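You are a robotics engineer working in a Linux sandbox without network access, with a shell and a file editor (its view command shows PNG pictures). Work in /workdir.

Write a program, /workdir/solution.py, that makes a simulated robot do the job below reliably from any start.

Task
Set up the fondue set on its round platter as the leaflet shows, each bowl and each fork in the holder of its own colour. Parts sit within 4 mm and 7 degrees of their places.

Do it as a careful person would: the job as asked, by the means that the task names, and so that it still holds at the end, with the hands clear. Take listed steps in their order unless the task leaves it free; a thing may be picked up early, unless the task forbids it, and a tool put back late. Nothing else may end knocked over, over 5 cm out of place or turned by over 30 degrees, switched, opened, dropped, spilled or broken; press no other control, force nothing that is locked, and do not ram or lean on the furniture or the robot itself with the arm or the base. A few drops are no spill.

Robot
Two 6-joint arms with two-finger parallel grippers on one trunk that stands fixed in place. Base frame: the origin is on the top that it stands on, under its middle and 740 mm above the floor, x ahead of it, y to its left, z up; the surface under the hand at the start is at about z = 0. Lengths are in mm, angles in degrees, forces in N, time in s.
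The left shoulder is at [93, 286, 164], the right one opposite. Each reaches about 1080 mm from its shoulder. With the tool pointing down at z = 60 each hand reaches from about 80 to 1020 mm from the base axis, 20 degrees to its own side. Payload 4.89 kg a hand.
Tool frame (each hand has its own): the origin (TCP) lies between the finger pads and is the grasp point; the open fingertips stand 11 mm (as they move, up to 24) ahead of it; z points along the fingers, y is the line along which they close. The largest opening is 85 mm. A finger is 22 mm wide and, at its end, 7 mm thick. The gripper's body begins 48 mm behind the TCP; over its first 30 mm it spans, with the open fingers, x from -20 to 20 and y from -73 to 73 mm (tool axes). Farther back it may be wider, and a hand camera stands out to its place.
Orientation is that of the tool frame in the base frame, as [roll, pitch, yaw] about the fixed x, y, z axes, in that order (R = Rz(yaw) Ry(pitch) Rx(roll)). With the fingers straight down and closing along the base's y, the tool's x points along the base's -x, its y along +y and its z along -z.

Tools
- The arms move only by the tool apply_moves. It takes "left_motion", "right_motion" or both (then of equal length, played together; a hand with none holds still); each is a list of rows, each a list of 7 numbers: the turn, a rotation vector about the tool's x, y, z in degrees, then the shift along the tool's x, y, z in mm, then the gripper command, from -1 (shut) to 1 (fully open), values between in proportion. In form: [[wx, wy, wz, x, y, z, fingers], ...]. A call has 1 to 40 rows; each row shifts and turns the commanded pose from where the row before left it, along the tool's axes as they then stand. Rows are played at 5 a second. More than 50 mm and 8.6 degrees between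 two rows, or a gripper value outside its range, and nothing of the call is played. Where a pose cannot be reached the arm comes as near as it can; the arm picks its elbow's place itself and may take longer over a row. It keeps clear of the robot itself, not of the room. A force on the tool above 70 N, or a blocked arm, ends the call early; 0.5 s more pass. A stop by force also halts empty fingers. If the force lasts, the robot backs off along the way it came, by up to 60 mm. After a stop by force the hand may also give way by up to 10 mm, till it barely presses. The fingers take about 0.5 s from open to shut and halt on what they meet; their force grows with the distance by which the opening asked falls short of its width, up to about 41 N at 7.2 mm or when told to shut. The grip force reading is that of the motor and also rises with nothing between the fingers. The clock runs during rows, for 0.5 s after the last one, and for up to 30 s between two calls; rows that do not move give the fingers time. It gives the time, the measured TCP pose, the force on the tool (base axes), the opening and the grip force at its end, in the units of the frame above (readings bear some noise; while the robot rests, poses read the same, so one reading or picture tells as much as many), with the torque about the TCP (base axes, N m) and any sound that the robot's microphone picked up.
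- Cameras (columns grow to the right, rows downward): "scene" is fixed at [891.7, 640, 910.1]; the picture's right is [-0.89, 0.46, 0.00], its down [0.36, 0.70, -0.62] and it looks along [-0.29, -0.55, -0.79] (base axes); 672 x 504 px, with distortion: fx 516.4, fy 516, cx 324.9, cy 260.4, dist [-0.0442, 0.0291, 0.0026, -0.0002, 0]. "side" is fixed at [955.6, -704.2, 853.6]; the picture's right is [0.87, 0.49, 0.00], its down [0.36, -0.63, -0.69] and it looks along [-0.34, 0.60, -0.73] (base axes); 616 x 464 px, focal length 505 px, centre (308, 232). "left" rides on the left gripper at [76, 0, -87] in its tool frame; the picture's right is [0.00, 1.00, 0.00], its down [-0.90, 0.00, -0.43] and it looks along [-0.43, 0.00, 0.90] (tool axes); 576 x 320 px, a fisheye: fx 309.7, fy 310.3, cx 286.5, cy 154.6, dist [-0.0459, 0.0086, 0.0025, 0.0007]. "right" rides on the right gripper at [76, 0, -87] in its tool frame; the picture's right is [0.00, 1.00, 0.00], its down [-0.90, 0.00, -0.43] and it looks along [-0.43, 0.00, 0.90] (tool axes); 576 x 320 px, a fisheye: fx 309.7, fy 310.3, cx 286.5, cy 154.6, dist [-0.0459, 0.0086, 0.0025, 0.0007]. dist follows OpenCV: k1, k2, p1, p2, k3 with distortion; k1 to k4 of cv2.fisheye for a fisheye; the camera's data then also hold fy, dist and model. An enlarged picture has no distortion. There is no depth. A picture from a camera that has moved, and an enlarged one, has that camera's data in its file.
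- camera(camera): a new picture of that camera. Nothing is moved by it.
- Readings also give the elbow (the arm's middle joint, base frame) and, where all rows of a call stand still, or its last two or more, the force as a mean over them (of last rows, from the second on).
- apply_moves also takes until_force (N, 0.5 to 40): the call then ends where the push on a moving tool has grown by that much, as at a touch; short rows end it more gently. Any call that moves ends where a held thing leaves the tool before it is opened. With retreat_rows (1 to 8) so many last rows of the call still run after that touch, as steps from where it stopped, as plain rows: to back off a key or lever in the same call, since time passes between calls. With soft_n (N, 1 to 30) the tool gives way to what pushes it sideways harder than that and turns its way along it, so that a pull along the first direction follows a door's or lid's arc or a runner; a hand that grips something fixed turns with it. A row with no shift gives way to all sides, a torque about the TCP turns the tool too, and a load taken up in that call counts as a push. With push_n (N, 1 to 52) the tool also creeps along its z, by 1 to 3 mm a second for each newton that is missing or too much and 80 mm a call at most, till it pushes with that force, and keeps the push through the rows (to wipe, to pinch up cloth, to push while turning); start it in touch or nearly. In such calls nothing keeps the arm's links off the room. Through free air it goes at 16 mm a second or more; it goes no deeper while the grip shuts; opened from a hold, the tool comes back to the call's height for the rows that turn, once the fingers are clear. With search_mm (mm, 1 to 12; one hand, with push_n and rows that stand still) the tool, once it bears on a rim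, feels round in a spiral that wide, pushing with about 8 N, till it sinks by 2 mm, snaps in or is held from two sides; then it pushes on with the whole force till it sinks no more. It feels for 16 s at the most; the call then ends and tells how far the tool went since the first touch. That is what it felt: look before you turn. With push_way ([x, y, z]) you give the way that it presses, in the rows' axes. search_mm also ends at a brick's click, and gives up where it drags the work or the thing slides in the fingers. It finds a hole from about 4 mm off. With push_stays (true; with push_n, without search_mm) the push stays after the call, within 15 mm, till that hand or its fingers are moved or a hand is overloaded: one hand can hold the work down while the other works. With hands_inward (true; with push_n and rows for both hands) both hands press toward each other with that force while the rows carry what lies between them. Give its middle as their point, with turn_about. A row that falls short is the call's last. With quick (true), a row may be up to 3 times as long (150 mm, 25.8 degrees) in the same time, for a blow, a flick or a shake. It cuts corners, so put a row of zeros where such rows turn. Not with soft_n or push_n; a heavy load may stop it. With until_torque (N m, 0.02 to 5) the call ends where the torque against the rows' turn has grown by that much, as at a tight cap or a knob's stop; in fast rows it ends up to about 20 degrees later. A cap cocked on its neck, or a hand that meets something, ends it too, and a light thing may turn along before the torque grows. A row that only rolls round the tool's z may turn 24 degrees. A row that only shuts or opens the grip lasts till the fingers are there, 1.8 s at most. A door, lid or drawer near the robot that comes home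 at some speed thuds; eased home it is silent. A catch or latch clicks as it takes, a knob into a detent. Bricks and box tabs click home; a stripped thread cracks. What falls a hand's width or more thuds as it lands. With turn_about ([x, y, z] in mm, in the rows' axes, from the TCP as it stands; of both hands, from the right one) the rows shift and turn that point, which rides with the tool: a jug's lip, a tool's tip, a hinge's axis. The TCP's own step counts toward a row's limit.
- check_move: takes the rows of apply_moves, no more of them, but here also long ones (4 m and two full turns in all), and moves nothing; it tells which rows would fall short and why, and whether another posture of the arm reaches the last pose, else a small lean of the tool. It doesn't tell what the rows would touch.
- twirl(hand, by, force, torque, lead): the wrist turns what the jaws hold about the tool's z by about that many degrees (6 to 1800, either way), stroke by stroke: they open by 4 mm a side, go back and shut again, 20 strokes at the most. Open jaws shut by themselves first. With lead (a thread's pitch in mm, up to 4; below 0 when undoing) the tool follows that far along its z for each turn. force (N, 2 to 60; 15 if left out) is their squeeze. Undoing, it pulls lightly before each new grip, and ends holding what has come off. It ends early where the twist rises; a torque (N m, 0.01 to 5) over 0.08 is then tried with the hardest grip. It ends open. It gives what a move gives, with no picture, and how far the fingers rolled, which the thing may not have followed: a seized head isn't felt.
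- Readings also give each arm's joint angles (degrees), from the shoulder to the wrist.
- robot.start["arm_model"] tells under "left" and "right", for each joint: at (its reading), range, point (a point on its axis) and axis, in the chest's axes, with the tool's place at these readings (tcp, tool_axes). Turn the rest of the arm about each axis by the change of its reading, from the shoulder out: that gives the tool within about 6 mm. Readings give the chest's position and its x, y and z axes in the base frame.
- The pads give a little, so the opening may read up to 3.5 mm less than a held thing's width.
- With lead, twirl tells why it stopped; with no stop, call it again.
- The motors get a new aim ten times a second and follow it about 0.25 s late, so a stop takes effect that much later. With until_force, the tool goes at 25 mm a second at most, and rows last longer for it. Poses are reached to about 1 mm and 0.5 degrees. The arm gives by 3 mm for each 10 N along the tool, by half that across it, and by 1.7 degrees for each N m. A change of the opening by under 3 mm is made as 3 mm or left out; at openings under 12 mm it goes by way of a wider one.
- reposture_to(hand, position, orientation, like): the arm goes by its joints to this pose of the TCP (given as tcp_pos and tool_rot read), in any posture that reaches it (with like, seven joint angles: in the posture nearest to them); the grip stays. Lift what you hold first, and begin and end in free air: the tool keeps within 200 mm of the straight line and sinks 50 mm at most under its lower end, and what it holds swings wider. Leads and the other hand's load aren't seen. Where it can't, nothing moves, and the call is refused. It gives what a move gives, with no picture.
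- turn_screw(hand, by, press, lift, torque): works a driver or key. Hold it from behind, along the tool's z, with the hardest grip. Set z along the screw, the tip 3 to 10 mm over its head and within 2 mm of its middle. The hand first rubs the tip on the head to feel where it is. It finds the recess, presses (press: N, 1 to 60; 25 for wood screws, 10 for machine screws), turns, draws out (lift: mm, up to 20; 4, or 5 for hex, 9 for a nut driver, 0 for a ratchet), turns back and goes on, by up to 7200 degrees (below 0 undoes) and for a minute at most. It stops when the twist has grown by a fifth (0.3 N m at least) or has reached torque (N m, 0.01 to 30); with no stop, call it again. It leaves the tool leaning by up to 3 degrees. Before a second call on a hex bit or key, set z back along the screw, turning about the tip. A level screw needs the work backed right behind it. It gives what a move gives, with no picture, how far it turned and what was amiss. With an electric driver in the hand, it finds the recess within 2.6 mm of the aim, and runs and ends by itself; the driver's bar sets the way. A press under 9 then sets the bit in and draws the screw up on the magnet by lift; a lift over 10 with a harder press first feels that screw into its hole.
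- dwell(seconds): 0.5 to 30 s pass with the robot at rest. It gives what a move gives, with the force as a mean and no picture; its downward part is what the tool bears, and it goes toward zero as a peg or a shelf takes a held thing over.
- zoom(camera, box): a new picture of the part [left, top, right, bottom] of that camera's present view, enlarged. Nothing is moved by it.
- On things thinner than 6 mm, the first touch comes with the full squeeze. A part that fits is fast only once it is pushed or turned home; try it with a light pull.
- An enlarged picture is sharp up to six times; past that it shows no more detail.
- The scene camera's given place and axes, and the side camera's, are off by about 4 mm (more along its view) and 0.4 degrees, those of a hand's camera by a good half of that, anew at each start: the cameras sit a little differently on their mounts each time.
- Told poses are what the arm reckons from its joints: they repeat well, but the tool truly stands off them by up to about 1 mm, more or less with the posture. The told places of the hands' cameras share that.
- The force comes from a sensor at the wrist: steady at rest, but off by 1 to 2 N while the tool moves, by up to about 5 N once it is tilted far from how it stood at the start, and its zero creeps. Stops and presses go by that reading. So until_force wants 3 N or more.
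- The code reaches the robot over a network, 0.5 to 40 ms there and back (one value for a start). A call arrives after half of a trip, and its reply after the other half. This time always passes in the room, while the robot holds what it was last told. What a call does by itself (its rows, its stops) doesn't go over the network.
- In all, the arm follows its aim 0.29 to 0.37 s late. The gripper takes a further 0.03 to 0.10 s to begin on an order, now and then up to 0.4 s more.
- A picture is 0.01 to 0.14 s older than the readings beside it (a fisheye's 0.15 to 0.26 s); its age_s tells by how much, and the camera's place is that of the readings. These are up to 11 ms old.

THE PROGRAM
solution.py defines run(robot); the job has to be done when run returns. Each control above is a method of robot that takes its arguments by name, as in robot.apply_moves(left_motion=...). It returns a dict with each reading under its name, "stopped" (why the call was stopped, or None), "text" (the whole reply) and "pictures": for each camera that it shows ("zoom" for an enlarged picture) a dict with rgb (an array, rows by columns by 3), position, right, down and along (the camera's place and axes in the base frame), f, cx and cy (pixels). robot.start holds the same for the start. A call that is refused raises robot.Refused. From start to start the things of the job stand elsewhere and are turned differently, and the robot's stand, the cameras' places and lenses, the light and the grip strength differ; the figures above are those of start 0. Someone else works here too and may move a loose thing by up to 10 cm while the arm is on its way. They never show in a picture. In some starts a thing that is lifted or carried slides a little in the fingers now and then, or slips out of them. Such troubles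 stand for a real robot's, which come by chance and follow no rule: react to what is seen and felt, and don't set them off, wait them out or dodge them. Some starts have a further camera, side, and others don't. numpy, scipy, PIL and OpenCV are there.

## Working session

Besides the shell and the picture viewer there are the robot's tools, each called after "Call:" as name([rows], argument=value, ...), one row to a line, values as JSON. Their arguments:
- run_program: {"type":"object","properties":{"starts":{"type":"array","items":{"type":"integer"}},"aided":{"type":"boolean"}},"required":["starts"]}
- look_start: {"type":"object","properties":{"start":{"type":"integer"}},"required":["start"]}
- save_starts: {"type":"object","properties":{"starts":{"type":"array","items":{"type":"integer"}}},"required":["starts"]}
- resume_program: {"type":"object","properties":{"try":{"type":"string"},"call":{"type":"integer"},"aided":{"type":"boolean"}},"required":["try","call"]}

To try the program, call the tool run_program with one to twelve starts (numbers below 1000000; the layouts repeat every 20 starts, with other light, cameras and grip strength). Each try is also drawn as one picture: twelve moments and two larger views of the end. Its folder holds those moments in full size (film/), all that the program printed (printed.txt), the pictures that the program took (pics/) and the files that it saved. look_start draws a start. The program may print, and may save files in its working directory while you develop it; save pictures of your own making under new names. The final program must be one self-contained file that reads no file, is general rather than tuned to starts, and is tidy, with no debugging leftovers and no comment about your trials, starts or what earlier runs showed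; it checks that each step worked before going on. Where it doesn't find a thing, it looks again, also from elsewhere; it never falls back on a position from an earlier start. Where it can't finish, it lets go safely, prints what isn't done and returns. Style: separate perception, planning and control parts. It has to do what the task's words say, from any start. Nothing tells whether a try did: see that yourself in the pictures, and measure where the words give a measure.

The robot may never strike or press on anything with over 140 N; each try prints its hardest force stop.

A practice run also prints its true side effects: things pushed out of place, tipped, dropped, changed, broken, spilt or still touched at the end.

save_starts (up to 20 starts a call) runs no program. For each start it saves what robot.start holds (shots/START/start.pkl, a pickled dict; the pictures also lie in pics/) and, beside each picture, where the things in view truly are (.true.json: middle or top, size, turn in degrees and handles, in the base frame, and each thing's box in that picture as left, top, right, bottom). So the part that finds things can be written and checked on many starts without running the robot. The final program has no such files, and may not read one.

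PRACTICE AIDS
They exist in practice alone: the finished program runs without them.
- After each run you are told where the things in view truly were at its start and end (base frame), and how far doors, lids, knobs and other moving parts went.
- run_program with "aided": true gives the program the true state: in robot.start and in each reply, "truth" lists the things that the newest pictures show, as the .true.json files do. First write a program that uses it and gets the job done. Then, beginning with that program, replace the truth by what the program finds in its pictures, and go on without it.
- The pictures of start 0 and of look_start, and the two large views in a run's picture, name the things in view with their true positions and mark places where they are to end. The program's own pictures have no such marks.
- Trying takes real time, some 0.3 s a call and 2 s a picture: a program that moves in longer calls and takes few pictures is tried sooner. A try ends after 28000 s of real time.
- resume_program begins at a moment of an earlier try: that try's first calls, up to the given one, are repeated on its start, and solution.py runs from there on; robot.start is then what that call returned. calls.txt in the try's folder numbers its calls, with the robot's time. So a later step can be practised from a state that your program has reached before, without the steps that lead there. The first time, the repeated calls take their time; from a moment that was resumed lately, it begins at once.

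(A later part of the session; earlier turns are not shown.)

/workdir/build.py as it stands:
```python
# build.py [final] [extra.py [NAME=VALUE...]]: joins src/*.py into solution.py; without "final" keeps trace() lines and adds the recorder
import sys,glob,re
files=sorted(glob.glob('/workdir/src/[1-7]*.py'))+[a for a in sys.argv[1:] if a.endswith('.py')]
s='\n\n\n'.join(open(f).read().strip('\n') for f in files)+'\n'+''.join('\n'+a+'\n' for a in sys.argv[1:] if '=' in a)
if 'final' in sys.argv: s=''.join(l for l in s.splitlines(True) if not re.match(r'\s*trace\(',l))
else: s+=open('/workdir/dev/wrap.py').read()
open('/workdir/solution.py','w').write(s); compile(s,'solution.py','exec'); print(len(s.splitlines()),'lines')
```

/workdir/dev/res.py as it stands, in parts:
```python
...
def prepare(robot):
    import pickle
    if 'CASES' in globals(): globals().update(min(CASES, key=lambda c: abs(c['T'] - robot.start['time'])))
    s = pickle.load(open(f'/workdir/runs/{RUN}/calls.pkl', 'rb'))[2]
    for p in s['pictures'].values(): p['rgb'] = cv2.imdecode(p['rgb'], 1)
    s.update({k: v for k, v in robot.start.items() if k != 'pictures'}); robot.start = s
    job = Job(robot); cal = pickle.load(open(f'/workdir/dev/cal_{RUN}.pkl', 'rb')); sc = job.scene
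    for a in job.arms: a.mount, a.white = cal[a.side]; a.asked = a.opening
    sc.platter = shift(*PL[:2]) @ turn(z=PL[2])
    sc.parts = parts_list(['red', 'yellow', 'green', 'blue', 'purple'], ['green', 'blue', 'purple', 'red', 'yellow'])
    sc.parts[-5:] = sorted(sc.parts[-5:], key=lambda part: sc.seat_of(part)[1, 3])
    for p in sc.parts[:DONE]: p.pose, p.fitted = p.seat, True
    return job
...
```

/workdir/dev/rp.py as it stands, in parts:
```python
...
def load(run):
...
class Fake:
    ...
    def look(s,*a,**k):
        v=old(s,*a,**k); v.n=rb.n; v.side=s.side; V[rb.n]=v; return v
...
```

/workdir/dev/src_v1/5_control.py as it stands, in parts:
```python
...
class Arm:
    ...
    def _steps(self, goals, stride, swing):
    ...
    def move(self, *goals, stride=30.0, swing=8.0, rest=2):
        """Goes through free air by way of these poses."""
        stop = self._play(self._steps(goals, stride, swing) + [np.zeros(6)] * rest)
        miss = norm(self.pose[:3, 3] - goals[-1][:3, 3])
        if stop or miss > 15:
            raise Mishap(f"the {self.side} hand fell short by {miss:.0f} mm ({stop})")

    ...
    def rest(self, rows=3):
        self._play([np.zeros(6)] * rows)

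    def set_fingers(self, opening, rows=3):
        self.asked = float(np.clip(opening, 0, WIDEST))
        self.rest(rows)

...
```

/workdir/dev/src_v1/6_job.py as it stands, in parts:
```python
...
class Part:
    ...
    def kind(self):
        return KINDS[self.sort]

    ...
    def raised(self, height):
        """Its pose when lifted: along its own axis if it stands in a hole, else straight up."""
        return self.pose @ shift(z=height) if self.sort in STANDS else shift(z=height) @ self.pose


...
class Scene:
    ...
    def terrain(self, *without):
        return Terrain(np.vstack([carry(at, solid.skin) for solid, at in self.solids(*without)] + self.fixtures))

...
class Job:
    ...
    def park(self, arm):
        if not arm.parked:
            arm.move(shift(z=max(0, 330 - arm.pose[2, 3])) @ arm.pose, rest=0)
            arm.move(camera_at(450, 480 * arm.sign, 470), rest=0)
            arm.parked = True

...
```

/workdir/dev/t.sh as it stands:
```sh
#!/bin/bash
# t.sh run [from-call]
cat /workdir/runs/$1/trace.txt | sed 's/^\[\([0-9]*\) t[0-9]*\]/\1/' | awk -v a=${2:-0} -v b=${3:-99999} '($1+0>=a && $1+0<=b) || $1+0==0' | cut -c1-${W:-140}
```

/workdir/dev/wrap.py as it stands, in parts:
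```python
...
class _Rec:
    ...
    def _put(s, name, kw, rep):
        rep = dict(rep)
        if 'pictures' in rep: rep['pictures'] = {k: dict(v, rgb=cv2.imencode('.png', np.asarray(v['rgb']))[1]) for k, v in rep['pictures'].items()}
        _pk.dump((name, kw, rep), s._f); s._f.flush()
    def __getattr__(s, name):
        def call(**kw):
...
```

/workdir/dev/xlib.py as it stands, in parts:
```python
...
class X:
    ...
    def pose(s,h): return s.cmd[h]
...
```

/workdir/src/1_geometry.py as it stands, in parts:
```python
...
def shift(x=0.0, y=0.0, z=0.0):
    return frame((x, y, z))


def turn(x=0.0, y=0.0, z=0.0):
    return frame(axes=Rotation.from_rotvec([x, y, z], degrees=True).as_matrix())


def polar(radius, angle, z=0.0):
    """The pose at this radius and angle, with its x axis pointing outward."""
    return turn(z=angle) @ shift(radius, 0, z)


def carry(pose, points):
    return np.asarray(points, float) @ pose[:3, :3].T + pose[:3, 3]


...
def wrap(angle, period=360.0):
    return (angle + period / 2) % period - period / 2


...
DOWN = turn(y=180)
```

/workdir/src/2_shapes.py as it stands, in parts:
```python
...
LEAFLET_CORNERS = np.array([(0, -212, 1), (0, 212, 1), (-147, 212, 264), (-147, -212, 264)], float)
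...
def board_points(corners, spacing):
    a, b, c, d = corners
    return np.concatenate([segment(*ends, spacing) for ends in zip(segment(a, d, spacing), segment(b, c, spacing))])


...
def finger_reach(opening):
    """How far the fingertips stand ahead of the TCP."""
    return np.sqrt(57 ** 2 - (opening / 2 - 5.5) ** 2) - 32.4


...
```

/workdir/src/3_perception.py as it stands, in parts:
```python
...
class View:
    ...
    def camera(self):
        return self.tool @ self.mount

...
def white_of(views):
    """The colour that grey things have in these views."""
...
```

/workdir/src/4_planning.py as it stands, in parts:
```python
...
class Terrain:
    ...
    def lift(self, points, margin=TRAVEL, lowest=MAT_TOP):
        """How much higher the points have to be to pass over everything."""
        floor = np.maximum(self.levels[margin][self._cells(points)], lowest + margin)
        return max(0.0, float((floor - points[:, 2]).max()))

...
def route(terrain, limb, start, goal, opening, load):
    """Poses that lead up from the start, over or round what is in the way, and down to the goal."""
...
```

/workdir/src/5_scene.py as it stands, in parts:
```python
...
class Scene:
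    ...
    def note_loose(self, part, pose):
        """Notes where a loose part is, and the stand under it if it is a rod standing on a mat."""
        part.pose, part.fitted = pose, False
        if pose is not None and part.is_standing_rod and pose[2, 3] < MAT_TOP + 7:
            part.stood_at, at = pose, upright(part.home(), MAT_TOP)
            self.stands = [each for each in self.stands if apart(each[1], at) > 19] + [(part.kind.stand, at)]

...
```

View /workdir/runs/043_start302/film.png

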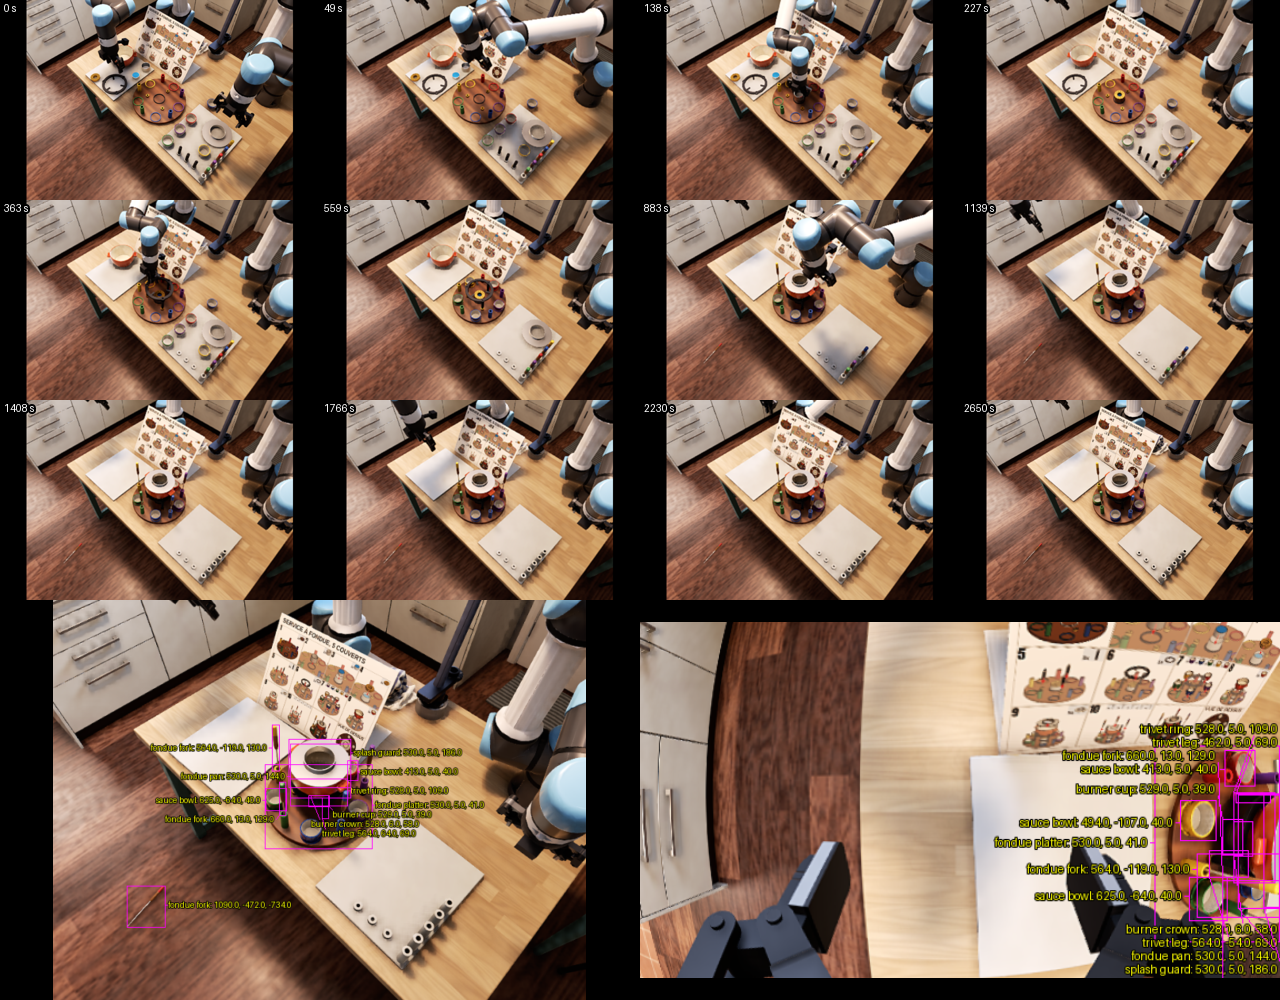

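```bash
cd /workdir && W=200 dev/t.sh 043_start302 330 400 | head -40; sed -n 360,372p runs/043_start302/calls.txt; echo; W=200 dev/t.sh 043_start310 355 450 | grep -v "there?\|spot" | head -60
```

```text
332   platter (530.3 4.7 0.2 h0.1 t0.0) [43.6 43.1]
332   holder [-1.8  0. ] 0.32
332   free (0.1 0.0 -0.5 h0.0 t0.7) 0.52
332   verify (0.2 0.1 -0.3 h0.0 t0.0) 0.54 0.98
332 grip yellow fork (560.4 442.0 203.5 h-0.0 t0.0) 0.0
336 inspect yellow fork (542.5 441.8 12.2 h-0.0 t5.2) [45.6 63.8] 0.77
336 grip yellow fork (560.1 441.8 208.0 h-0.0 t5.2) -5.0
338 at grip False [-0.2  0.   0.4]
339   confirm (-0.0 0.4 -0.1 h0.0 t0.2) 0.47 0.31
341 lifted 12.5
341 seat (569.5 -115.2 218.3 h-42.0 t0.2) 0.0
344   platter (529.9 5.1 0.3 h0.2 t0.0) [45.5 41.2]
347     gap True [ 0.2 -0.5 -0.3]
351     walls [ 0.1  2.3 -0.1] [ 0.  -1.5  0.1] [-0.1  1.  -2.6] [ 0. -0.  0.] 12.5
358   platter (529.8 4.9 0.5 h0.2 t0.0) [45.2 49.1]
358   verify (-1.0 -0.5 -0.0 h-0.0 t2.7) 0.54 0.85
358 grip red fork (638.1 443.0 201.5 h-0.0 t0.0) 0.0
362 inspect red fork (619.6 442.0 11.6 h-0.0 t4.8) [45.6 45.2] 0.99
362 grip red fork (636.2 441.6 207.5 h-0.0 t4.8) -5.0
364 at grip False [-0.3  0.  -1.2]
365   confirm (0.4 0.1 0.1 h0.0 t0.0) 0.38 0.83
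367 lifted 12.5
367 seat (428.3 -69.8 220.2 h-53.7 t0.2) 0.0
368 MISHAP red fork the left hand fell short by 280 mm (stopped in row 24 (left hand): the held thing left the tool; the commanded pose is now the measured one)
399 stock (530.3 5.3 0.5 h-0.1 t0.0) 0.4
399   board (555.3 -316.2 -0.0 h1.3 t0.0) 0.61
399   board (550.1 320.8 -0.0 h0.1 t0.0) 0.54
399   board (354.6 -196.2 0.0 h1.6 t0.0) 0.43
399   spot red fork 3 (473.2 150.5 30.9 h-102.1 t75.4) 0.21 0.64
399   spot green fork 0 (716.2 441.6 6.7 h0.0 t0.0) 0.46 0.98
399   spot purple fork 0 (677.0 441.8 6.2 h0.0 t0.0) 0.47 0.99
399   spot blue fork 0 (600.3 442.0 10.7 h-0.0 t0.0) 0.48 0.99
399   there? yellow fork 0.42 2
399   there? guard 0.39 4
399   there? purple bowl 0.56 3
399   there? blue bowl 0.51 4
399   there? green bowl 0.49 3
399   there? yellow bowl 0.59 3
399   there? red bowl 0.55 4
399 grip red fork (430.4 -49.5 97.4 h77.9 t25.4) 1131.82
360 700.5 s zoom
361 703.4 s apply_moves
362 703.4 s zoom
363 705.3 s apply_moves
364 708.2 s apply_moves
365 708.2 s zoom
366 710.0 s apply_moves
367 712.9 s apply_moves
368 718.3 s apply_moves
369 719.6 s apply_moves
370 721.1 s apply_moves
371 723.1 s apply_moves
372 724.0 s apply_moves

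356   platter (529.6 6.2 0.1 h0.2 t0.0) [45.6 51.1]
356   verify (-1.2 2.0 0.1 h0.0 t5.6) 0.54 0.56
356 grip red fork (636.6 442.9 206.7 h-0.0 t0.0) 0.0
360 inspect red fork (619.0 442.6 10.3 h0.0 t4.8) [47.3 52.7] 0.99
360 grip red fork (635.5 442.7 206.2 h0.0 t4.8) -5.0
362 at grip False [-0.1 -0.6  0.6]
363   confirm (-0.2 0.1 0.1 h0.0 t0.0) 0.41 0.98
365 lifted 12.4
365 seat (428.1 -68.4 218.1 h-53.5 t0.1) 0.0
369   platter (530.0 6.5 -0.2 h0.2 t0.0) [36.2 35.4]
372     gap True [ 0.5 -0.2 -1. ]
376     walls [0.6 2.5 0.5] [ 0.4 -3.   0.3] [ 0.4  1.  -2. ] [-0.1 -0.1 -0. ] 12.4
383   platter (530.1 6.0 -0.4 h0.2 t0.0) [33.8 35.7]
383   verify (-3.9 0.4 0.2 h-0.1 t7.0) 0.49 0.98
383 MISHAP red fork it does not sit in its place
414 stock (529.8 5.9 -0.4 h0.0 t0.0) 0.36
414   board (550.0 -306.8 -0.0 h2.1 t0.0) 0.65
414   board (549.1 320.8 -0.0 h0.2 t0.0) 0.56
414   board (356.9 -225.0 0.0 h-1.8 t0.0) 0.42
414 grip red fork (435.4 -87.4 217.1 h111.4 t7.1) 0.35
418 inspect red fork (426.6 -66.3 23.0 h-53.7 t6.9) [65.6 54.9] 0.99
418 grip red fork (435.6 -88.3 218.2 h111.4 t6.9) -4.65
420 at grip False [-0.4  0.1  0.6]
421   confirm (0.4 -0.1 -0.3 h-0.0 t0.2) 0.51 0.89
423 lifted 12.4
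423 seat (428.1 -67.9 217.6 h50.7 t0.3) 0.0
426   platter (529.8 6.0 0.3 h0.1 t0.0) [40.1 37.6]
429     gap True [-0.4  0.   0.5]
433     walls [1.1 4.1 0.1] [ 0.9 -0.3 -0.2] [-0.1  0.7 -1.5] [-0.4 -0.1  0.1] 12.4
440   platter (529.2 5.4 0.6 h0.1 t0.0) [35.  33.9]
440   verify (0.9 0.9 0.2 h0.0 t4.9) 0.52 0.98
442 grip green fork (716.1 441.9 201.2 h0.0 t0.0) 0.0
446 inspect green fork (694.3 442.6 10.8 h0.0 t5.0) [43.6 52.5] 0.99
446 grip green fork (711.5 443.0 206.6 h0.0 t5.0) -5.0
448 at grip False [ 0.3  0.4 -0.3]
449   confirm (0.5 -0.3 0.3 h-0.0 t0.1) 0.41 0.97
```

```bash
cd /workdir && ls -la runs/*/calls.pkl | awk '{print $5,$9}' | tr '\n' ' '; ls shots/2; grep calibrated runs/043_start302/trace.txt; cat dev/j3.py | head -50; cat dev/rp.py
```

```text
3593438 runs/008_start12/calls.pkl 3718019 runs/008_start3/calls.pkl 3984607 runs/008_start6/calls.pkl 3647122 runs/008_start9/calls.pkl 12188998 runs/009_start12/calls.pkl 12613080 runs/009_start3/calls.pkl 12281454 runs/009_start9/calls.pkl 17882533 runs/010_start0/calls.pkl 32091835 runs/011_start0/calls.pkl 20974218 runs/013_start3/calls.pkl 13385564 runs/014_start0/calls.pkl 12452104 runs/014_start11/calls.pkl 12506097 runs/014_start12/calls.pkl 13012714 runs/014_start3/calls.pkl 12699905 runs/014_start9/calls.pkl 669017 runs/016_start7/calls.pkl 444892 runs/017_start7/calls.pkl 783679 runs/018_start7/calls.pkl 5723 runs/019_start7/calls.pkl 897166 runs/020_start7/calls.pkl 19345424 runs/023_start1/calls.pkl 16004652 runs/024_start1/calls.pkl 30881832 runs/026_start14/calls.pkl 33272444 runs/031_start14/calls.pkl 24576498 runs/032_start14/calls.pkl 29321523 runs/034_start14/calls.pkl 17915262 runs/036_start209/calls.pkl 37604556 runs/039_start8/calls.pkl 19319719 runs/040_start3/calls.pkl 17521707 runs/042_start5/calls.pkl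 pics
start.pkl
[42 t62] calibrated left (73.4 -1.2 -83.4 h89.9 t25.6) (530.3 5.1 0.0 h0.1 t0.0)
[54 t87] calibrated right (76.8 0.0 -90.3 h90.1 t25.4) (530.1 5.0 0.0 h0.0 t0.0)


def run(robot):
    job = prepare(robot); job.take_stock(); sc = job.scene; arm = job.arms[0]
    VARS = eval(VARIANTS); state = {}
    def truth(part):
        T = arm.reading.get('truth') or []; T = T['things'] if isinstance(T, dict) else T
        t = [x for x in T if 'fork' in x['name'] and norm(np.subtract(x['centre'][:2], sc.seat_of(part)[:2, 3])) < 40]
        return (t[0]['tilt'], t[0]['centre'][2], t[0]['yaw']) if t else None
    def lean(arm, part):
        way, angle, out, up, touch = state['v']
        f0 = arm._read('force')
        foot = frame((arm.pose @ arm.held)[:3, 3]) @ turn(z=heading(arm.pose) + (90 if way == 'y' else 0))
        outward = np.sign(foot[:2, 0] @ (foot - sc.platter)[:2, 3])
        leant = foot @ shift(outward * out, 0, up) @ turn(y=outward * angle)
        arm.move(shift(z=up) @ arm.pose, leant @ inv(foot) @ arm.pose, stride=2)
        f1 = foot[:3, :3].T @ (arm._read('force') - f0) * [outward, 1, 1]
        if touch: arm.feel(shift(z=-8) @ arm.pose, touch, 1.0)
        state['log'] = (f1, foot[:3, :3].T @ (arm._read('force') - f0) * [outward, 1, 1], truth(part))
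    job.lean = lean
    k = 0
    for part in sc.parts[14:14 + FORKS]:
        for trial in range(TRIALS):
            state['v'] = VARS[k % len(VARS)]; k += 1
            try:
                if not trial:
                    job.take_turn(arm); grip = job.approach(arm, part); job.grasp(arm, part, grip); job.lift(arm, part); job.seat(arm, part)
                else:
                    pose = sc.pose_of(part); part.fitted = False
                    grip = shift(z=KINDS['fork'].tips + 8) @ DOWN @ shift(z=8 - finger_reach(13))
                    pose = pose @ turn(z=heading(arm.pose) - heading(pose)); part.pose = pose
                    arm.asked = 34
                    arm.move(part.raised(part.kind.clearance - 14) @ grip, rest=0)
                    arm.move(pose @ grip, stride=8)
                    arm.held = squeezed(inv(arm.pose) @ pose, grip); arm.set_fingers(1, 4); job.check_hold(arm, part)
                    goal = shift(*np.random.normal(0, .5, 2)) @ sc.seat_of(part); goal = goal @ turn(z=heading(arm.pose) - heading(goal))
                    arm.move(shift(z=3) @ arm.pose, shift(z=4) @ goal @ inv(arm.held), stride=4)
                    arm.feel(shift(z=-8) @ goal @ inv(arm.held), 5, 1.5)
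                    lean(arm, part); part.left_at = goal; job.let_go(arm, part)
                job.verify(arm, part)
                e = turn(z=-heading(arm.pose)) @ frame(axes=sc.pose_of(part)[:3, :3])
                trace('TRIAL', part.colour, trial, state['v'], 't%.1f' % tilt(e), np.degrees(e[:2, 2]), *state['log'], truth(part))
            except Mishap as m:
                trace('TRIAL mishap', m); return
# offline helpers: loads src into this namespace, reads recorded runs, draws overlays
import glob,pickle,sys,time
_fs=sorted(glob.glob('/workdir/src/[1-7]*.py'))
for _f in _fs: exec(compile(open(_f).read(),_f,'exec'))
View.rgb=property(lambda s: np.clip(s.image,0,255).astype(np.uint8))
np.set_printoptions(precision=2,suppress=True,linewidth=200)
def trace(*a): print(*[round(float(x),2) if isinstance(x,(float,np.floating)) else x for x in a])
def pt(T): return '(%.1f %.1f %.1f h%.1f t%.1f)' % (*T[:3, 3], heading(T), tilt(T))
def load(run):
    d=f'/workdir/runs/{run}' if not run.startswith('/') else run
    f=open(glob.glob(d+'/**/calls.pkl',recursive=True)[0],'rb'); out=[]
    while True:
        try: n,kw,rep=pickle.load(f)
        except Exception: break
        for p in rep.get('pictures',{}).values(): p['rgb']=cv2.imdecode(p['rgb'],1)
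        out.append((n,kw,rep))
    return out
class Fake:
    class Refused(Exception): pass
    def __init__(s,calls): s.start=calls[0][2]; s.calls=calls; s.n=0
    def __getattr__(s,name):
        def call(**kw):
            s.n+=1
            if s.n>=len(s.calls) or s.calls[s.n][0]!=name: raise SystemExit(f'diverged at {s.n}')
            return s.calls[s.n][2]
        return call
def views(calls):
    arms={h:Arm(Fake(calls),h) for h in('left','right')}; V={}
    for i,(n,kw,rep) in enumerate(calls):
        if n=='apply_moves':
            for h in arms:
                if h+'_motion' in kw: arms[h].reading=rep
        if n=='zoom':
            p=rep['pictures']['zoom']; a=arms.get(kw['camera'])
            V[i]=View(p,a.pose,a.mount,a.opening) if a else View(p,camera_pose(p),np.eye(4)); V[i].side=kw['camera']
    return V
def draw(v,items=(),tag='',mask=False):
    im=v.rgb.copy()
    if mask: im[v.free<.5]//=2; im[v.free<.5]+=np.uint8([0,0,90])
    for m,T in items:
        o=Outline(v,m,T)
        if len(o.points):
            for u in o.pixels(T[None])[0]: cv2.circle(im,(int(u[0]*16),int(u[1]*16)),14,(0,255,255),-1,cv2.LINE_AA,4)
    cv2.putText(im,str(tag),(3,16),0,.55,(255,255,0),2); return im
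def sheet(ims,cols=4,sz=400,out='/workdir/v/a.png'):
    L=[]
    for im in ims:
        k=sz/max(im.shape[:2]); im=cv2.resize(im,None,fx=k,fy=k,interpolation=cv2.INTER_AREA); c=np.zeros((sz,sz,3),np.uint8); c[:im.shape[0],:im.shape[1]]=im[:sz,:sz]; L.append(c)
    while len(L)%cols: L.append(np.zeros_like(L[0]))
    cv2.imwrite(out,np.vstack([np.hstack(L[i:i+cols]) for i in range(0,len(L),cols)])[...,::-1])
def replay(run,until=None):
    """replays the job on a recording; returns job, views (all looks in order, with .n), calls"""
    C=load(run); rb=Fake(C); job=Job(rb); V={}
    old=Arm.look
    def look(s,*a,**k):
        v=old(s,*a,**k); v.n=rb.n; v.side=s.side; V[rb.n]=v; return v
    Arm.look=look
    try: (getattr(job,until) if until else job.run)()
    except (SystemExit,Exception) as e: print('replay ended:',repr(e))
    Arm.look=old
    return job,V,C
def cal_views(run):
    """views with calibrated mounts and white, without replaying the job"""
    C=load(run); V=views(C); ks=[k for k in V if V[k].side!='scene']; S=[V[k] for k in ks[:12]]
    pl=find_platter(Overview(S,(230,-620),(820,620))); P={}
    for h,a,b in(('left',0,12),('right',6,17)):
        m,P[h]=hand_eye([V[k] for k in ks[b:b+5]],pl); w=white_of(S[a:a+6])
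        for v in V.values():
            if v.side==h: v.mount=m; v.white=w
    return V,P,C
```

```bash
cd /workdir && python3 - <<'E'
s=open('dev/wrap.py').read()
s=s.replace("        _pk.dump((name, kw, rep), s._f); s._f.flush()\n","        if s._f.tell() > 30e6: s._f = open('calls_%05d.pkl' % s.n, 'wb')\n        _pk.dump((name, kw, rep), s._f); s._f.flush()\n")
open('dev/wrap.py','w').write(s)
s=open('dev/rp.py').read()
a=s.index("    f=open(glob.glob(d+"); b=s.index("    return out\nclass Fake")
s=s[:a]+'''    out=[]
    for name in sorted(glob.glob(d+'/calls*.pkl')):
        f=open(name,'rb')
        while True:
            try: n,kw,rep=pickle.load(f)
            except Exception: break
            for p in rep.get('pictures',{}).values(): p['rgb']=cv2.imdecode(p['rgb'],1)
            out.append((n,kw,rep))
'''+s[b:]
open('dev/rp.py','w').write(s)
s=open('dev/res.py').read()
a=s.index("    s = pickle.load(open(f'/workdir/runs/"); b=s.index("    s.update(")
s=s[:a]+'''    s = pickle.load(open('/workdir/shots/0/start.pkl', 'rb'))
    s['pictures'] = {h: robot.camera(camera=h)['pictures'][h] for h in ('left', 'right')}
'''+s[b:]
s=s.replace("job = Job(robot); cal = pickle.load(open(f'/workdir/dev/cal_{RUN}.pkl', 'rb')); sc = job.scene\n    for a in job.arms: a.mount, a.white = cal[a.side]; a.asked = a.opening",
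"job = Job(robot); cal = RUN and pickle.load(open(f'/workdir/dev/cal_{RUN}.pkl', 'rb')); sc = job.scene\n    for a in job.arms: a.mount, a.white = cal[a.side] if cal else (a.mount, a.white); a.asked = a.opening")
open('dev/res.py','w').write(s)
E
cat > dev/j8.py <<'E'


def run(robot):
    """repeats the carry of the red fork and follows where it goes"""
    job = prepare(robot); sc = job.scene; arm = job.arms[0]
    sc.leaflet = [carry(shift(354.6, -196.2) @ turn(z=1.6), LEAFLET_CORNERS)]
    for a in job.arms: a.limb.obstacle = board_points(sc.leaflet[0], 15)
    for p in sc.parts:
        x = dict(green=694.6, purple=657, blue=581, red=619.6).get(p.colour)
        if p.sort == 'fork' and x: sc.note_loose(p, shift(x, 442, 11.6) @ turn(y=4.8))
    part = sc.parts[15]; print(part.name)
    arm.held, arm.origin = inv(arm.pose) @ part.pose, part.pose
    arm.set_fingers(ASK, 4); print(arm.reading['text'][:1500]); job.lift(arm, part)
    goal = shift(428.3, -69.8, 220.2 + 78) @ turn(z=-53.7) @ DOWN
    way = route(sc.terrain(part), arm.limb, arm.pose, goal, arm.opening, carry(arm.held, part.kind.hull))
    print(np.round([p[:3, 3] for p in way]).tolist())
    try: arm.move(*way)
    except Mishap as m: print(m)
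    print(arm.reading['text'][:1800])
    for k in range(5):
        r = robot.camera(camera='scene'); T = r.get('truth') or []; T = T['things'] if isinstance(T, dict) else T
        print(r.get('time'), [(t['centre'], t['tilt']) for t in T if 'fork' in t['name']])
        r = robot.dwell(seconds=0.5); print([l for l in r['text'].splitlines() if 'sound' in l])
E
python3 build.py dev/res.py dev/j8.py "RUN=None" DONE=15 "PL=(530.3,5.1,0.1)" ASK=1; tail -5 dev/res.py >/dev/null; python3 - <<'E'
import pickle
s=pickle.load(open('/workdir/shots/0/start.pkl','rb')); print(s.keys()); print(s['text'][:1500])
E
```

```text
2153 lines
dict_keys(['stopped', 'text', 'time', 'left_tcp_pos', 'left_tool_rot', 'left_force', 'left_moment', 'left_grip_width', 'left_grip_force', 'left_joint angles', 'left_elbow', 'right_tcp_pos', 'right_tool_rot', 'right_force', 'right_moment', 'right_grip_width', 'right_grip_force', 'right_joint angles', 'right_elbow', 'chest position', 'chest axes', 'pictures', 'arm_model'])
time: 0.0
left_tcp_pos: [536.8, 398.5, 272.8]
left_tool_rot: [-180.0, 0.0, 180.0]
left_force: [0.0, 0.0, 0.0]
left_moment: [0.0, 0.0, 0.0]
left_grip_width: 85.1
left_grip_force: 0.1
left_joint angles: [-13.8, -3.7, 0.0, 104.5, 100.8, 89.9, -13.7]
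left_elbow: [34.9, 406.8, 588.1]
right_tcp_pos: [547.3, -122.9, 309.8]
right_tool_rot: [179.9, 0.0, -180.0]
right_force: [0.0, 0.0, 0.0]
right_moment: [0.0, 0.0, 0.0]
right_grip_width: 85.1
right_grip_force: 0.1
right_joint angles: [17.8, 8.6, 0.0, 86.1, 94.8, 90.0, 17.7]
right_elbow: [119.1, -394.1, 584.0]
chest position: [-0.0, 0.1, 164.1]
chest axes: [[1.0, 0.0, 0.0], [0.0, 1.0, 0.0], [0.0, 0.0, 1.0]]
```

Call:
resume_program(try="043_start302", call=364, aided=true)

```text
start 302: the program ran to its end; ended at 724 s after 15 calls; force stops 0; side effects: none; picture: runs/044_start302/film.png
truly, at the start (base frame, mm): fondue platter middle [530.0, 5.0, 41.0], turned 90.0 degrees; burner cup middle [426.0, -217.0, 29.0], turned 91.0 degrees; fuel gel tin middle [513.0, -212.0, 23.0], turned 91.0 degrees; burner crown middle [695.0, -376.0, 20.0], turned -96.0 degrees; trivet leg middle [680.0, 292.0, 59.0], turned 90.0 degrees; trivet leg middle [680.0, 338.0, 59.0], turned 90.0 degrees; trivet leg middle [680.0, 384.0, 59.0], turned 90.0 degrees; trivet ring middle [637.0, -259.0, 17.0], turned 91.0 degrees; fondue pan middle [482.0, -373.0, 48.0], turned 136.0 degrees; splash guard middle [465.0, 355.0, 25.0], turned 90.0 degrees; sauce bowl middle [507.0, 214.0, 30.0], turned 90.0 degrees; fondue fork middle [629.0, 442.0, 119.0], turned 90.0 degrees; sauce bowl middle [593.0, 370.0, 30.0], turned -157.0 degrees; fondue fork middle [553.0, 442.0, 119.0], turned 90.0 degrees; sauce bowl middle [680.0, 214.0, 30.0], turned 90.0 degrees; fondue fork middle [705.0, 442.0, 119.0], turned 90.0 degrees
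truly, at the end (base frame, mm): fondue platter middle [530.0, 5.0, 41.0], turned 90.0 degrees; burner cup middle [529.0, 5.0, 39.0], turned 50.0 degrees; fuel gel tin middle [529.0, 4.0, 37.0], turned 112.0 degrees; burner crown middle [528.0, 6.0, 58.0], turned -28.0 degrees; trivet leg middle [462.0, 5.0, 69.0], turned 105.0 degrees; trivet leg middle [564.0, -54.0, 69.0], turned -15.0 degrees; trivet leg middle [564.0, 64.0, 69.0], turned -75.0 degrees; trivet ring middle [528.0, 5.0, 109.0], turned 90.0 degrees; fondue pan middle [530.0, 5.0, 144.0], turned -90.0 degrees; splash guard middle [530.0, 5.0, 186.0], turned 58.0 degrees; sauce bowl middle [413.0, 4.0, 40.0], turned -60.0 degrees; fondue fork middle [649.0, 104.0, 6.0], turned 47.0 degrees; sauce bowl middle [494.0, -107.0, 40.0], turned -134.0 degrees; fondue fork middle [565.0, -119.0, 130.0], turned 48.0 degrees; sauce bowl middle [625.0, -64.0, 40.0], turned 70.0 degrees; fondue fork middle [705.0, 442.0, 119.0], turned 90.0 degrees
 84.6
right_grip_force: 0.0
right_joint angles: [-21.0, 4.1, 0.0, 81.3, 61.6, 99.0, -19.0]
right_elbow: [91.0, -423.9, 588.1]
left joints allow a turn about the tool's z of: [160.0, -190.0]
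chest position: [-0.0, -0.1, 163.9]
chest axes: [[1.0, 0.0, 0.0], [0.0, 1.0, 0.0], [0.0, 0.0, 1.0]]
[[643.0, 442.0, 445.0], [643.0, 442.0, 445.0], [635.0, 423.0, 445.0], [628.0, 405.0, 445.0], [620.0, 387.0, 402.0], [612.0, 369.0, 402.0], [605.0, 350.0, 402.0], [597.0, 332.0, 402.0], [589.0, 314.0, 402.0], [582.0, 295.0, 402.0], [574.0, 277.0, 402.0], [566.0, 259.0, 402.0], [559.0, 241.0, 402.0], [551.0, 222.0, 402.0], [543.0, 204.0, 402.0], [536.0, 186.0, 402.0], [528.0, 168.0, 402.0], [520.0, 149.0, 402.0], [513.0, 131.0, 402.0], [505.0, 113.0, 402.0], [497.0, 95.0, 402.0], [490.0, 76.0, 402.0], [482.0, 58.0, 402.0], [474.0, 40.0, 402.0], [467.0, 22.0, 402.0], [459.0, 3.0, 402.0], [451.0, -15.0, 402.0], [444.0, -33.0, 401.0], [436.0, -52.0, 401.0], [428.0, -70.0, 302.0], [428.0, -70.0, 302.0], [428.0, -70.0, 298.0]]
the left hand fell short by 289 mm (stopped in row 23 (left hand): the held thing left the tool; the commanded pose is now the measured one)
time: 718.4
left_tcp_pos: [531.7, 178.5, 403.4]
left_tool_rot: [179.8, -2.3, 152.4]
left_force: [0.0, 0.0, -0.2]
left_moment: [-0.03, -0.01, 0.0]
left_grip_width: 0.0
left_grip_force: 30.3
left_joint angles: [12.8, 4.8, 0.0, 76.2, 78.8, 90.8, -14.8]
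left_elbow: [93.0, 405.0, 588.0]
right_tcp_pos: [482.4, -479.4, 360.2]
right_tool_rot: [-179.8, -25.4, 179.9]
right_force: [-1.0, 0.8, 0.0]
right_moment: [-0.11, -0.12, 0.05]
right_grip_width: 84.6
right_grip_force: 0.1
right_joint angles: [-21.0, 4.1, 0.0, 81.3, 61.6, 99.0, -19.0]
right_elbow: [91.0, -423.9, 588.1]
left joints allow a turn about the tool's z of: [160.0, -190.0]
chest position: [-0.0, -0.1, 163.9]
chest axes: [[1.0, 0.0, 0.0], [0.0, 1.0, 0.0], [0.0, 0.0, 1.0]]
heard: thud
stopped in row 23 (left hand): the held thing left the tool; the commanded pose is now the measured one
None [([650.0, 104.0, 14.0], 94), ([565.0, -119.0, 130.0], 3), ([705.0, 442.0, 119.0], 5)]
[]
None [([649.0, 104.0, 6.0], 90), ([565.0, -119.0, 130.0], 3), ([705.0, 442.0, 119.0], 5)]
[]
None [([649.0, 104.0, 6.0], 90), ([565.0, -119.0, 130.0], 3), ([705.0, 442.0, 119.0], 5)]
[]
None [([649.0, 104.0, 6.0], 90), ([565.0, -119.0, 130.0], 3), ([705.0, 442.0, 119.0], 5)]
[]
None [([649.0, 104.0, 6.0], 90), ([565.0, -119.0, 130.0], 3), ([705.0, 442.0, 119.0], 5)]
[]
calls 15 sim 723.8 cpu 1
```

```bash
cd /workdir
cat > dev/j9.py <<'E'


def run(robot):
    """lets each fork fall over the open mat from a given height and lean, and sees where it ends"""
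    job = prepare(robot); sc = job.scene; arm = job.arms[0]
    forks = {p.colour: p for p in sc.parts if p.sort == 'fork'}
    for c, x in dict(green=694.6, purple=657, blue=581, red=619.6).items(): sc.note_loose(forks[c], shift(x, 442, 11.6) @ turn(y=4.8))
    grip = shift(z=180) @ DOWN @ shift(z=8 - finger_reach(13))
    arm.white = white_of([arm.look()])
    for c, (x, y, h, lean) in zip(('red', 'green', 'purple', 'blue'), DROPS):
        part = forks[c]
        if c != 'red':
            arm.asked = 29; arm.move(shift(z=60) @ part.raised(50) @ grip, part.raised(50) @ grip); arm.move(part.pose @ grip, stride=10)
        arm.held = inv(arm.pose) @ part.pose; arm.set_fingers(1, 4); job.lift(arm, part)
        at = lambda y: shift(x, y, h) @ turn(y=-lean) @ inv(arm.held)
        try:
            arm.move(shift(y=-45) @ arm.pose, at(y + 40), rest=0)
            steps = arm._steps([at(y - 60)], 20, 8)
            rows = [[*map(float, s), -0.97 if i < 2 else -0.45] for i, s in enumerate(steps)]
            arm.reading = robot.apply_moves(left_motion=rows)
        except Mishap as m: print(c, m, arm.pose[:3, 3])
        arm.asked = 29; arm.rest(8); arm.move(shift(*arm.pose[:2, 3], 400) @ DOWN); part.pose = None
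    job.park(arm)
    r = robot.zoom(camera='scene', box=[100, 130, 560, 475]); cv2.imwrite('end.png', r['pictures']['zoom']['rgb'][..., ::-1])
E
python3 build.py dev/res.py dev/j9.py "RUN=None" DONE=15 "PL=(530.3,5.1,0.1)" "DROPS=[(530,300,206,0),(530,300,206,0),(530,300,206,0),(530,300,206,0)]"
```

```text
2154 lines
```

Call:
resume_program(try="043_start302", call=364)

```text
start 302: the program ran to its end; ended at 778 s after 36 calls; force stops 0; side effects: none; picture: runs/045_start302/film.png
truly, at the start (base frame, mm): fondue platter middle [530.0, 5.0, 41.0], turned 90.0 degrees; burner cup middle [426.0, -217.0, 29.0], turned 91.0 degrees; fuel gel tin middle [513.0, -212.0, 23.0], turned 91.0 degrees; burner crown middle [695.0, -376.0, 20.0], turned -96.0 degrees; trivet leg middle [680.0, 292.0, 59.0], turned 90.0 degrees; trivet leg middle [680.0, 338.0, 59.0], turned 90.0 degrees; trivet leg middle [680.0, 384.0, 59.0], turned 90.0 degrees; trivet ring middle [637.0, -259.0, 17.0], turned 91.0 degrees; fondue pan middle [482.0, -373.0, 48.0], turned 136.0 degrees; splash guard middle [465.0, 355.0, 25.0], turned 90.0 degrees; sauce bowl middle [507.0, 214.0, 30.0], turned 90.0 degrees; fondue fork middle [629.0, 442.0, 119.0], turned 90.0 degrees; sauce bowl middle [593.0, 370.0, 30.0], turned -157.0 degrees; fondue fork middle [553.0, 442.0, 119.0], turned 90.0 degrees; sauce bowl middle [680.0, 214.0, 30.0], turned 90.0 degrees; fondue fork middle [705.0, 442.0, 119.0], turned 90.0 degrees
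truly, at the end (base frame, mm): fondue platter middle [530.0, 5.0, 41.0], turned 90.0 degrees; burner cup middle [529.0, 5.0, 39.0], turned 50.0 degrees; burner crown middle [528.0, 6.0, 58.0], turned -28.0 degrees; trivet leg middle [462.0, 5.0, 69.0], turned 105.0 degrees; trivet leg middle [564.0, -54.0, 69.0], turned -15.0 degrees; trivet leg middle [564.0, 64.0, 69.0], turned -75.0 degrees; trivet ring middle [528.0, 5.0, 109.0], turned 90.0 degrees; fondue pan middle [530.0, 5.0, 144.0], turned -90.0 degrees; splash guard middle [530.0, 5.0, 186.0], turned 58.0 degrees; sauce bowl middle [413.0, 4.0, 40.0], turned -60.0 degrees; fondue fork middle [548.0, 188.0, 15.0], turned 40.0 degrees; sauce bowl middle [494.0, -107.0, 40.0], turned -134.0 degrees; fondue fork middle [565.0, -119.0, 130.0], turned 48.0 degrees; sauce bowl middle [625.0, -64.0, 40.0], turned 70.0 degrees; fondue fork middle [544.0, 211.0, 24.0], turned 22.0 degrees; sauce bowl middle [626.0, 74.0, 40.0], turned -104.0 degrees
calls 36 sim 778.0 cpu 0
```

View /workdir/runs/045_start302/end.png

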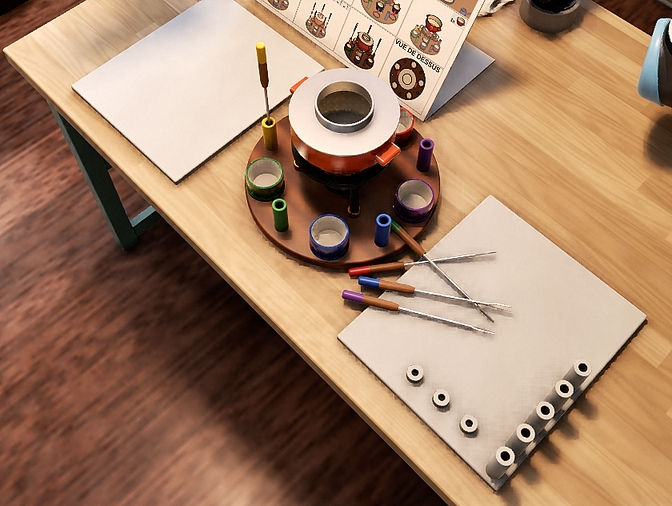

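```bash
cd /workdir && python3 - <<'E'
s=open('dev/j9.py').read()
s=s.replace("(x, y, h, lean) in","(x, y, h, way) in")
s=s.replace("at = lambda y: shift(x, y, h) @ turn(y=-lean) @ inv(arm.held)","at = lambda d, h=h: shift(*polar(d, way - 90)[:2, 3]) @ shift(x, y, h) @ turn(z=-35) @ inv(arm.held)")
s=s.replace("arm.move(shift(y=-45) @ arm.pose, at(y + 40), rest=0)","arm.move(shift(y=-45) @ arm.pose, shift(0, -45, 170) @ arm.pose, at(-40, 265), at(-40), rest=0, stride=48)")
s=s.replace("[at(y - 60)]","[at(40)]")
s=s.replace("arm.move(shift(*arm.pose[:2, 3], 400) @ DOWN)","arm.move(shift(*arm.pose[:2, 3], 440) @ DOWN)")
s=s.replace("arm.asked = 29; arm.move(shift(z=60) @","arm.asked = 29; arm.move(shift(z=170) @")
open('dev/j9.py','w').write(s)
E
cat > dev/drop.sh <<'E'
#!/bin/bash
cd /workdir; python3 build.py dev/res.py dev/j9.py "RUN=None" DONE=15 "PL=(530.3,5.1,0.1)" "DROPS=$1"
E
chmod +x dev/drop.sh; dev/drop.sh "[(560,200,220,0),(560,130,220,0),(562,55,220,0),(565,-30,220,0)]"
```

```text
2154 lines
```

Call:
resume_program(try="043_start302", call=364)

```text
start 302: the program ran to its end; ended at 790 s after 36 calls; force stops 0; side effects: fo fork green on the floor; picture: runs/046_start302/film.png
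truly, at the start (base frame, mm): fondue platter middle [530.0, 5.0, 41.0], turned 90.0 degrees; burner cup middle [426.0, -217.0, 29.0], turned 91.0 degrees; fuel gel tin middle [513.0, -212.0, 23.0], turned 91.0 degrees; burner crown middle [695.0, -376.0, 20.0], turned -96.0 degrees; trivet leg middle [680.0, 292.0, 59.0], turned 90.0 degrees; trivet leg middle [680.0, 338.0, 59.0], turned 90.0 degrees; trivet leg middle [680.0, 384.0, 59.0], turned 90.0 degrees; trivet ring middle [637.0, -259.0, 17.0], turned 91.0 degrees; fondue pan middle [482.0, -373.0, 48.0], turned 136.0 degrees; splash guard middle [465.0, 355.0, 25.0], turned 90.0 degrees; sauce bowl middle [507.0, 214.0, 30.0], turned 90.0 degrees; fondue fork middle [629.0, 442.0, 119.0], turned 90.0 degrees; sauce bowl middle [593.0, 370.0, 30.0], turned -157.0 degrees; fondue fork middle [553.0, 442.0, 119.0], turned 90.0 degrees; sauce bowl middle [680.0, 214.0, 30.0], turned 90.0 degrees; fondue fork middle [705.0, 442.0, 119.0], turned 90.0 degrees
truly, at the end (base frame, mm): fondue platter middle [530.0, 5.0, 41.0], turned 90.0 degrees; burner cup middle [529.0, 5.0, 39.0], turned 50.0 degrees; burner crown middle [528.0, 6.0, 58.0], turned -28.0 degrees; trivet leg middle [462.0, 5.0, 69.0], turned 105.0 degrees; trivet leg middle [564.0, -54.0, 69.0], turned -15.0 degrees; trivet leg middle [564.0, 64.0, 69.0], turned -75.0 degrees; trivet ring middle [528.0, 5.0, 109.0], turned 90.0 degrees; fondue pan middle [530.0, 5.0, 144.0], turned -90.0 degrees; splash guard middle [529.0, 5.0, 186.0], turned 58.0 degrees; sauce bowl middle [413.0, 4.0, 40.0], turned -60.0 degrees; fondue fork middle [559.0, 115.0, 28.0], turned 32.0 degrees; sauce bowl middle [494.0, -107.0, 40.0], turned -134.0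 degrees; fondue fork middle [565.0, -119.0, 130.0], turned 48.0 degrees; sauce bowl middle [626.0, -64.0, 40.0], turned 69.0 degrees; fondue fork middle [989.0, -59.0, -734.0], turned 38.0 degrees; sauce bowl middle [626.0, 74.0, 40.0], turned -106.0 degrees
calls 36 sim 790.3 cpu 0
```

```bash
cd /workdir && dev/drop.sh "[(600,230,104,15),(625,150,104,15),(650,70,104,15),(670,-10,104,0)]"
```

```text
2154 lines
```

Call:
resume_program(try="043_start302", call=364)

```text
start 302: the program ran to its end; ended at 784 s after 34 calls; force stops 0; side effects: none; picture: runs/047_start302/film.png
truly, at the start (base frame, mm): fondue platter middle [530.0, 5.0, 41.0], turned 90.0 degrees; burner cup middle [426.0, -217.0, 29.0], turned 91.0 degrees; fuel gel tin middle [513.0, -212.0, 23.0], turned 91.0 degrees; burner crown middle [695.0, -376.0, 20.0], turned -96.0 degrees; trivet leg middle [680.0, 292.0, 59.0], turned 90.0 degrees; trivet leg middle [680.0, 338.0, 59.0], turned 90.0 degrees; trivet leg middle [680.0, 384.0, 59.0], turned 90.0 degrees; trivet ring middle [637.0, -259.0, 17.0], turned 91.0 degrees; fondue pan middle [482.0, -373.0, 48.0], turned 136.0 degrees; splash guard middle [465.0, 355.0, 25.0], turned 90.0 degrees; sauce bowl middle [507.0, 214.0, 30.0], turned 90.0 degrees; fondue fork middle [629.0, 442.0, 119.0], turned 90.0 degrees; sauce bowl middle [593.0, 370.0, 30.0], turned -157.0 degrees; fondue fork middle [553.0, 442.0, 119.0], turned 90.0 degrees; sauce bowl middle [680.0, 214.0, 30.0], turned 90.0 degrees; fondue fork middle [705.0, 442.0, 119.0], turned 90.0 degrees
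truly, at the end (base frame, mm): fondue platter middle [530.0, 5.0, 41.0], turned 90.0 degrees; burner cup middle [529.0, 5.0, 39.0], turned 50.0 degrees; burner crown middle [528.0, 6.0, 58.0], turned -28.0 degrees; trivet leg middle [462.0, 5.0, 69.0], turned 105.0 degrees; trivet leg middle [564.0, -54.0, 69.0], turned -15.0 degrees; trivet leg middle [564.0, 64.0, 69.0], turned -75.0 degrees; trivet ring middle [528.0, 5.0, 109.0], turned 90.0 degrees; fondue pan middle [530.0, 5.0, 144.0], turned -90.0 degrees; splash guard middle [530.0, 5.0, 186.0], turned 58.0 degrees; sauce bowl middle [413.0, 4.0, 40.0], turned -60.0 degrees; fondue fork middle [639.0, 140.0, 12.0], turned 27.0 degrees; sauce bowl middle [494.0, -107.0, 40.0], turned -134.0 degrees; fondue fork middle [565.0, -119.0, 130.0], turned 48.0 degrees; sauce bowl middle [625.0, -64.0, 40.0], turned 70.0 degrees; fondue fork middle [701.0, 119.0, 11.0], turned -138.0 degrees; sauce bowl middle [626.0, 74.0, 40.0], turned -104.0 degrees
blue the left arm has no room to get there [603.9 441.5 289.2]
calls 34 sim 784.1 cpu 0
```

```bash
cd /workdir && dev/drop.sh "[(500,230,104,-22),(465,150,104,-22),(435,80,104,-22),(415,10,104,0)]"
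```

```text
2154 lines
```

Call:
resume_program(try="043_start302", call=364)

```text
start 302: the program ran to its end; ended at 793 s after 36 calls; force stops 0; side effects: none; picture: runs/048_start302/film.png
truly, at the start (base frame, mm): fondue platter middle [530.0, 5.0, 41.0], turned 90.0 degrees; burner cup middle [426.0, -217.0, 29.0], turned 91.0 degrees; fuel gel tin middle [513.0, -212.0, 23.0], turned 91.0 degrees; burner crown middle [695.0, -376.0, 20.0], turned -96.0 degrees; trivet leg middle [680.0, 292.0, 59.0], turned 90.0 degrees; trivet leg middle [680.0, 338.0, 59.0], turned 90.0 degrees; trivet leg middle [680.0, 384.0, 59.0], turned 90.0 degrees; trivet ring middle [637.0, -259.0, 17.0], turned 91.0 degrees; fondue pan middle [482.0, -373.0, 48.0], turned 136.0 degrees; splash guard middle [465.0, 355.0, 25.0], turned 90.0 degrees; sauce bowl middle [507.0, 214.0, 30.0], turned 90.0 degrees; fondue fork middle [629.0, 442.0, 119.0], turned 90.0 degrees; sauce bowl middle [593.0, 370.0, 30.0], turned -157.0 degrees; fondue fork middle [553.0, 442.0, 119.0], turned 90.0 degrees; sauce bowl middle [680.0, 214.0, 30.0], turned 90.0 degrees; fondue fork middle [705.0, 442.0, 119.0], turned 90.0 degrees
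truly, at the end (base frame, mm): fondue platter middle [530.0, 5.0, 41.0], turned 90.0 degrees; burner cup middle [529.0, 5.0, 39.0], turned 50.0 degrees; burner crown middle [528.0, 6.0, 58.0], turned -28.0 degrees; trivet leg middle [462.0, 5.0, 69.0], turned 105.0 degrees; trivet leg middle [564.0, -54.0, 69.0], turned -15.0 degrees; trivet leg middle [564.0, 64.0, 69.0], turned -75.0 degrees; trivet ring middle [528.0, 5.0, 109.0], turned 90.0 degrees; fondue pan middle [530.0, 5.0, 144.0], turned -90.0 degrees; splash guard middle [530.0, 5.0, 186.0], turned 58.0 degrees; sauce bowl middle [412.0, 4.0, 40.0], turned -61.0 degrees; fondue fork middle [553.0, 328.0, 18.0], turned 38.0 degrees; sauce bowl middle [494.0, -108.0, 40.0], turned -134.0 degrees; fondue fork middle [565.0, -119.0, 130.0], turned 48.0 degrees; sauce bowl middle [625.0, -64.0, 40.0], turned 70.0 degrees; fondue fork middle [449.0, 75.0, 27.0], turned -1.0 degrees; sauce bowl middle [626.0, 74.0, 40.0], turned -104.0 degrees
calls 36 sim 793.2 cpu 0
```

```bash
cd /workdir && cat > dev/ends.py <<'E'
import sys,cv2,numpy as np
ims=[cv2.resize(cv2.imread(f'/workdir/runs/{r}/end.png'),(560,420)) for r in sys.argv[1:]]
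cv2.imwrite('/workdir/v/a.png',np.hstack(ims))
E
python3 dev/ends.py 046_start302 047_start302 048_start302
```

```text
(no output)
```

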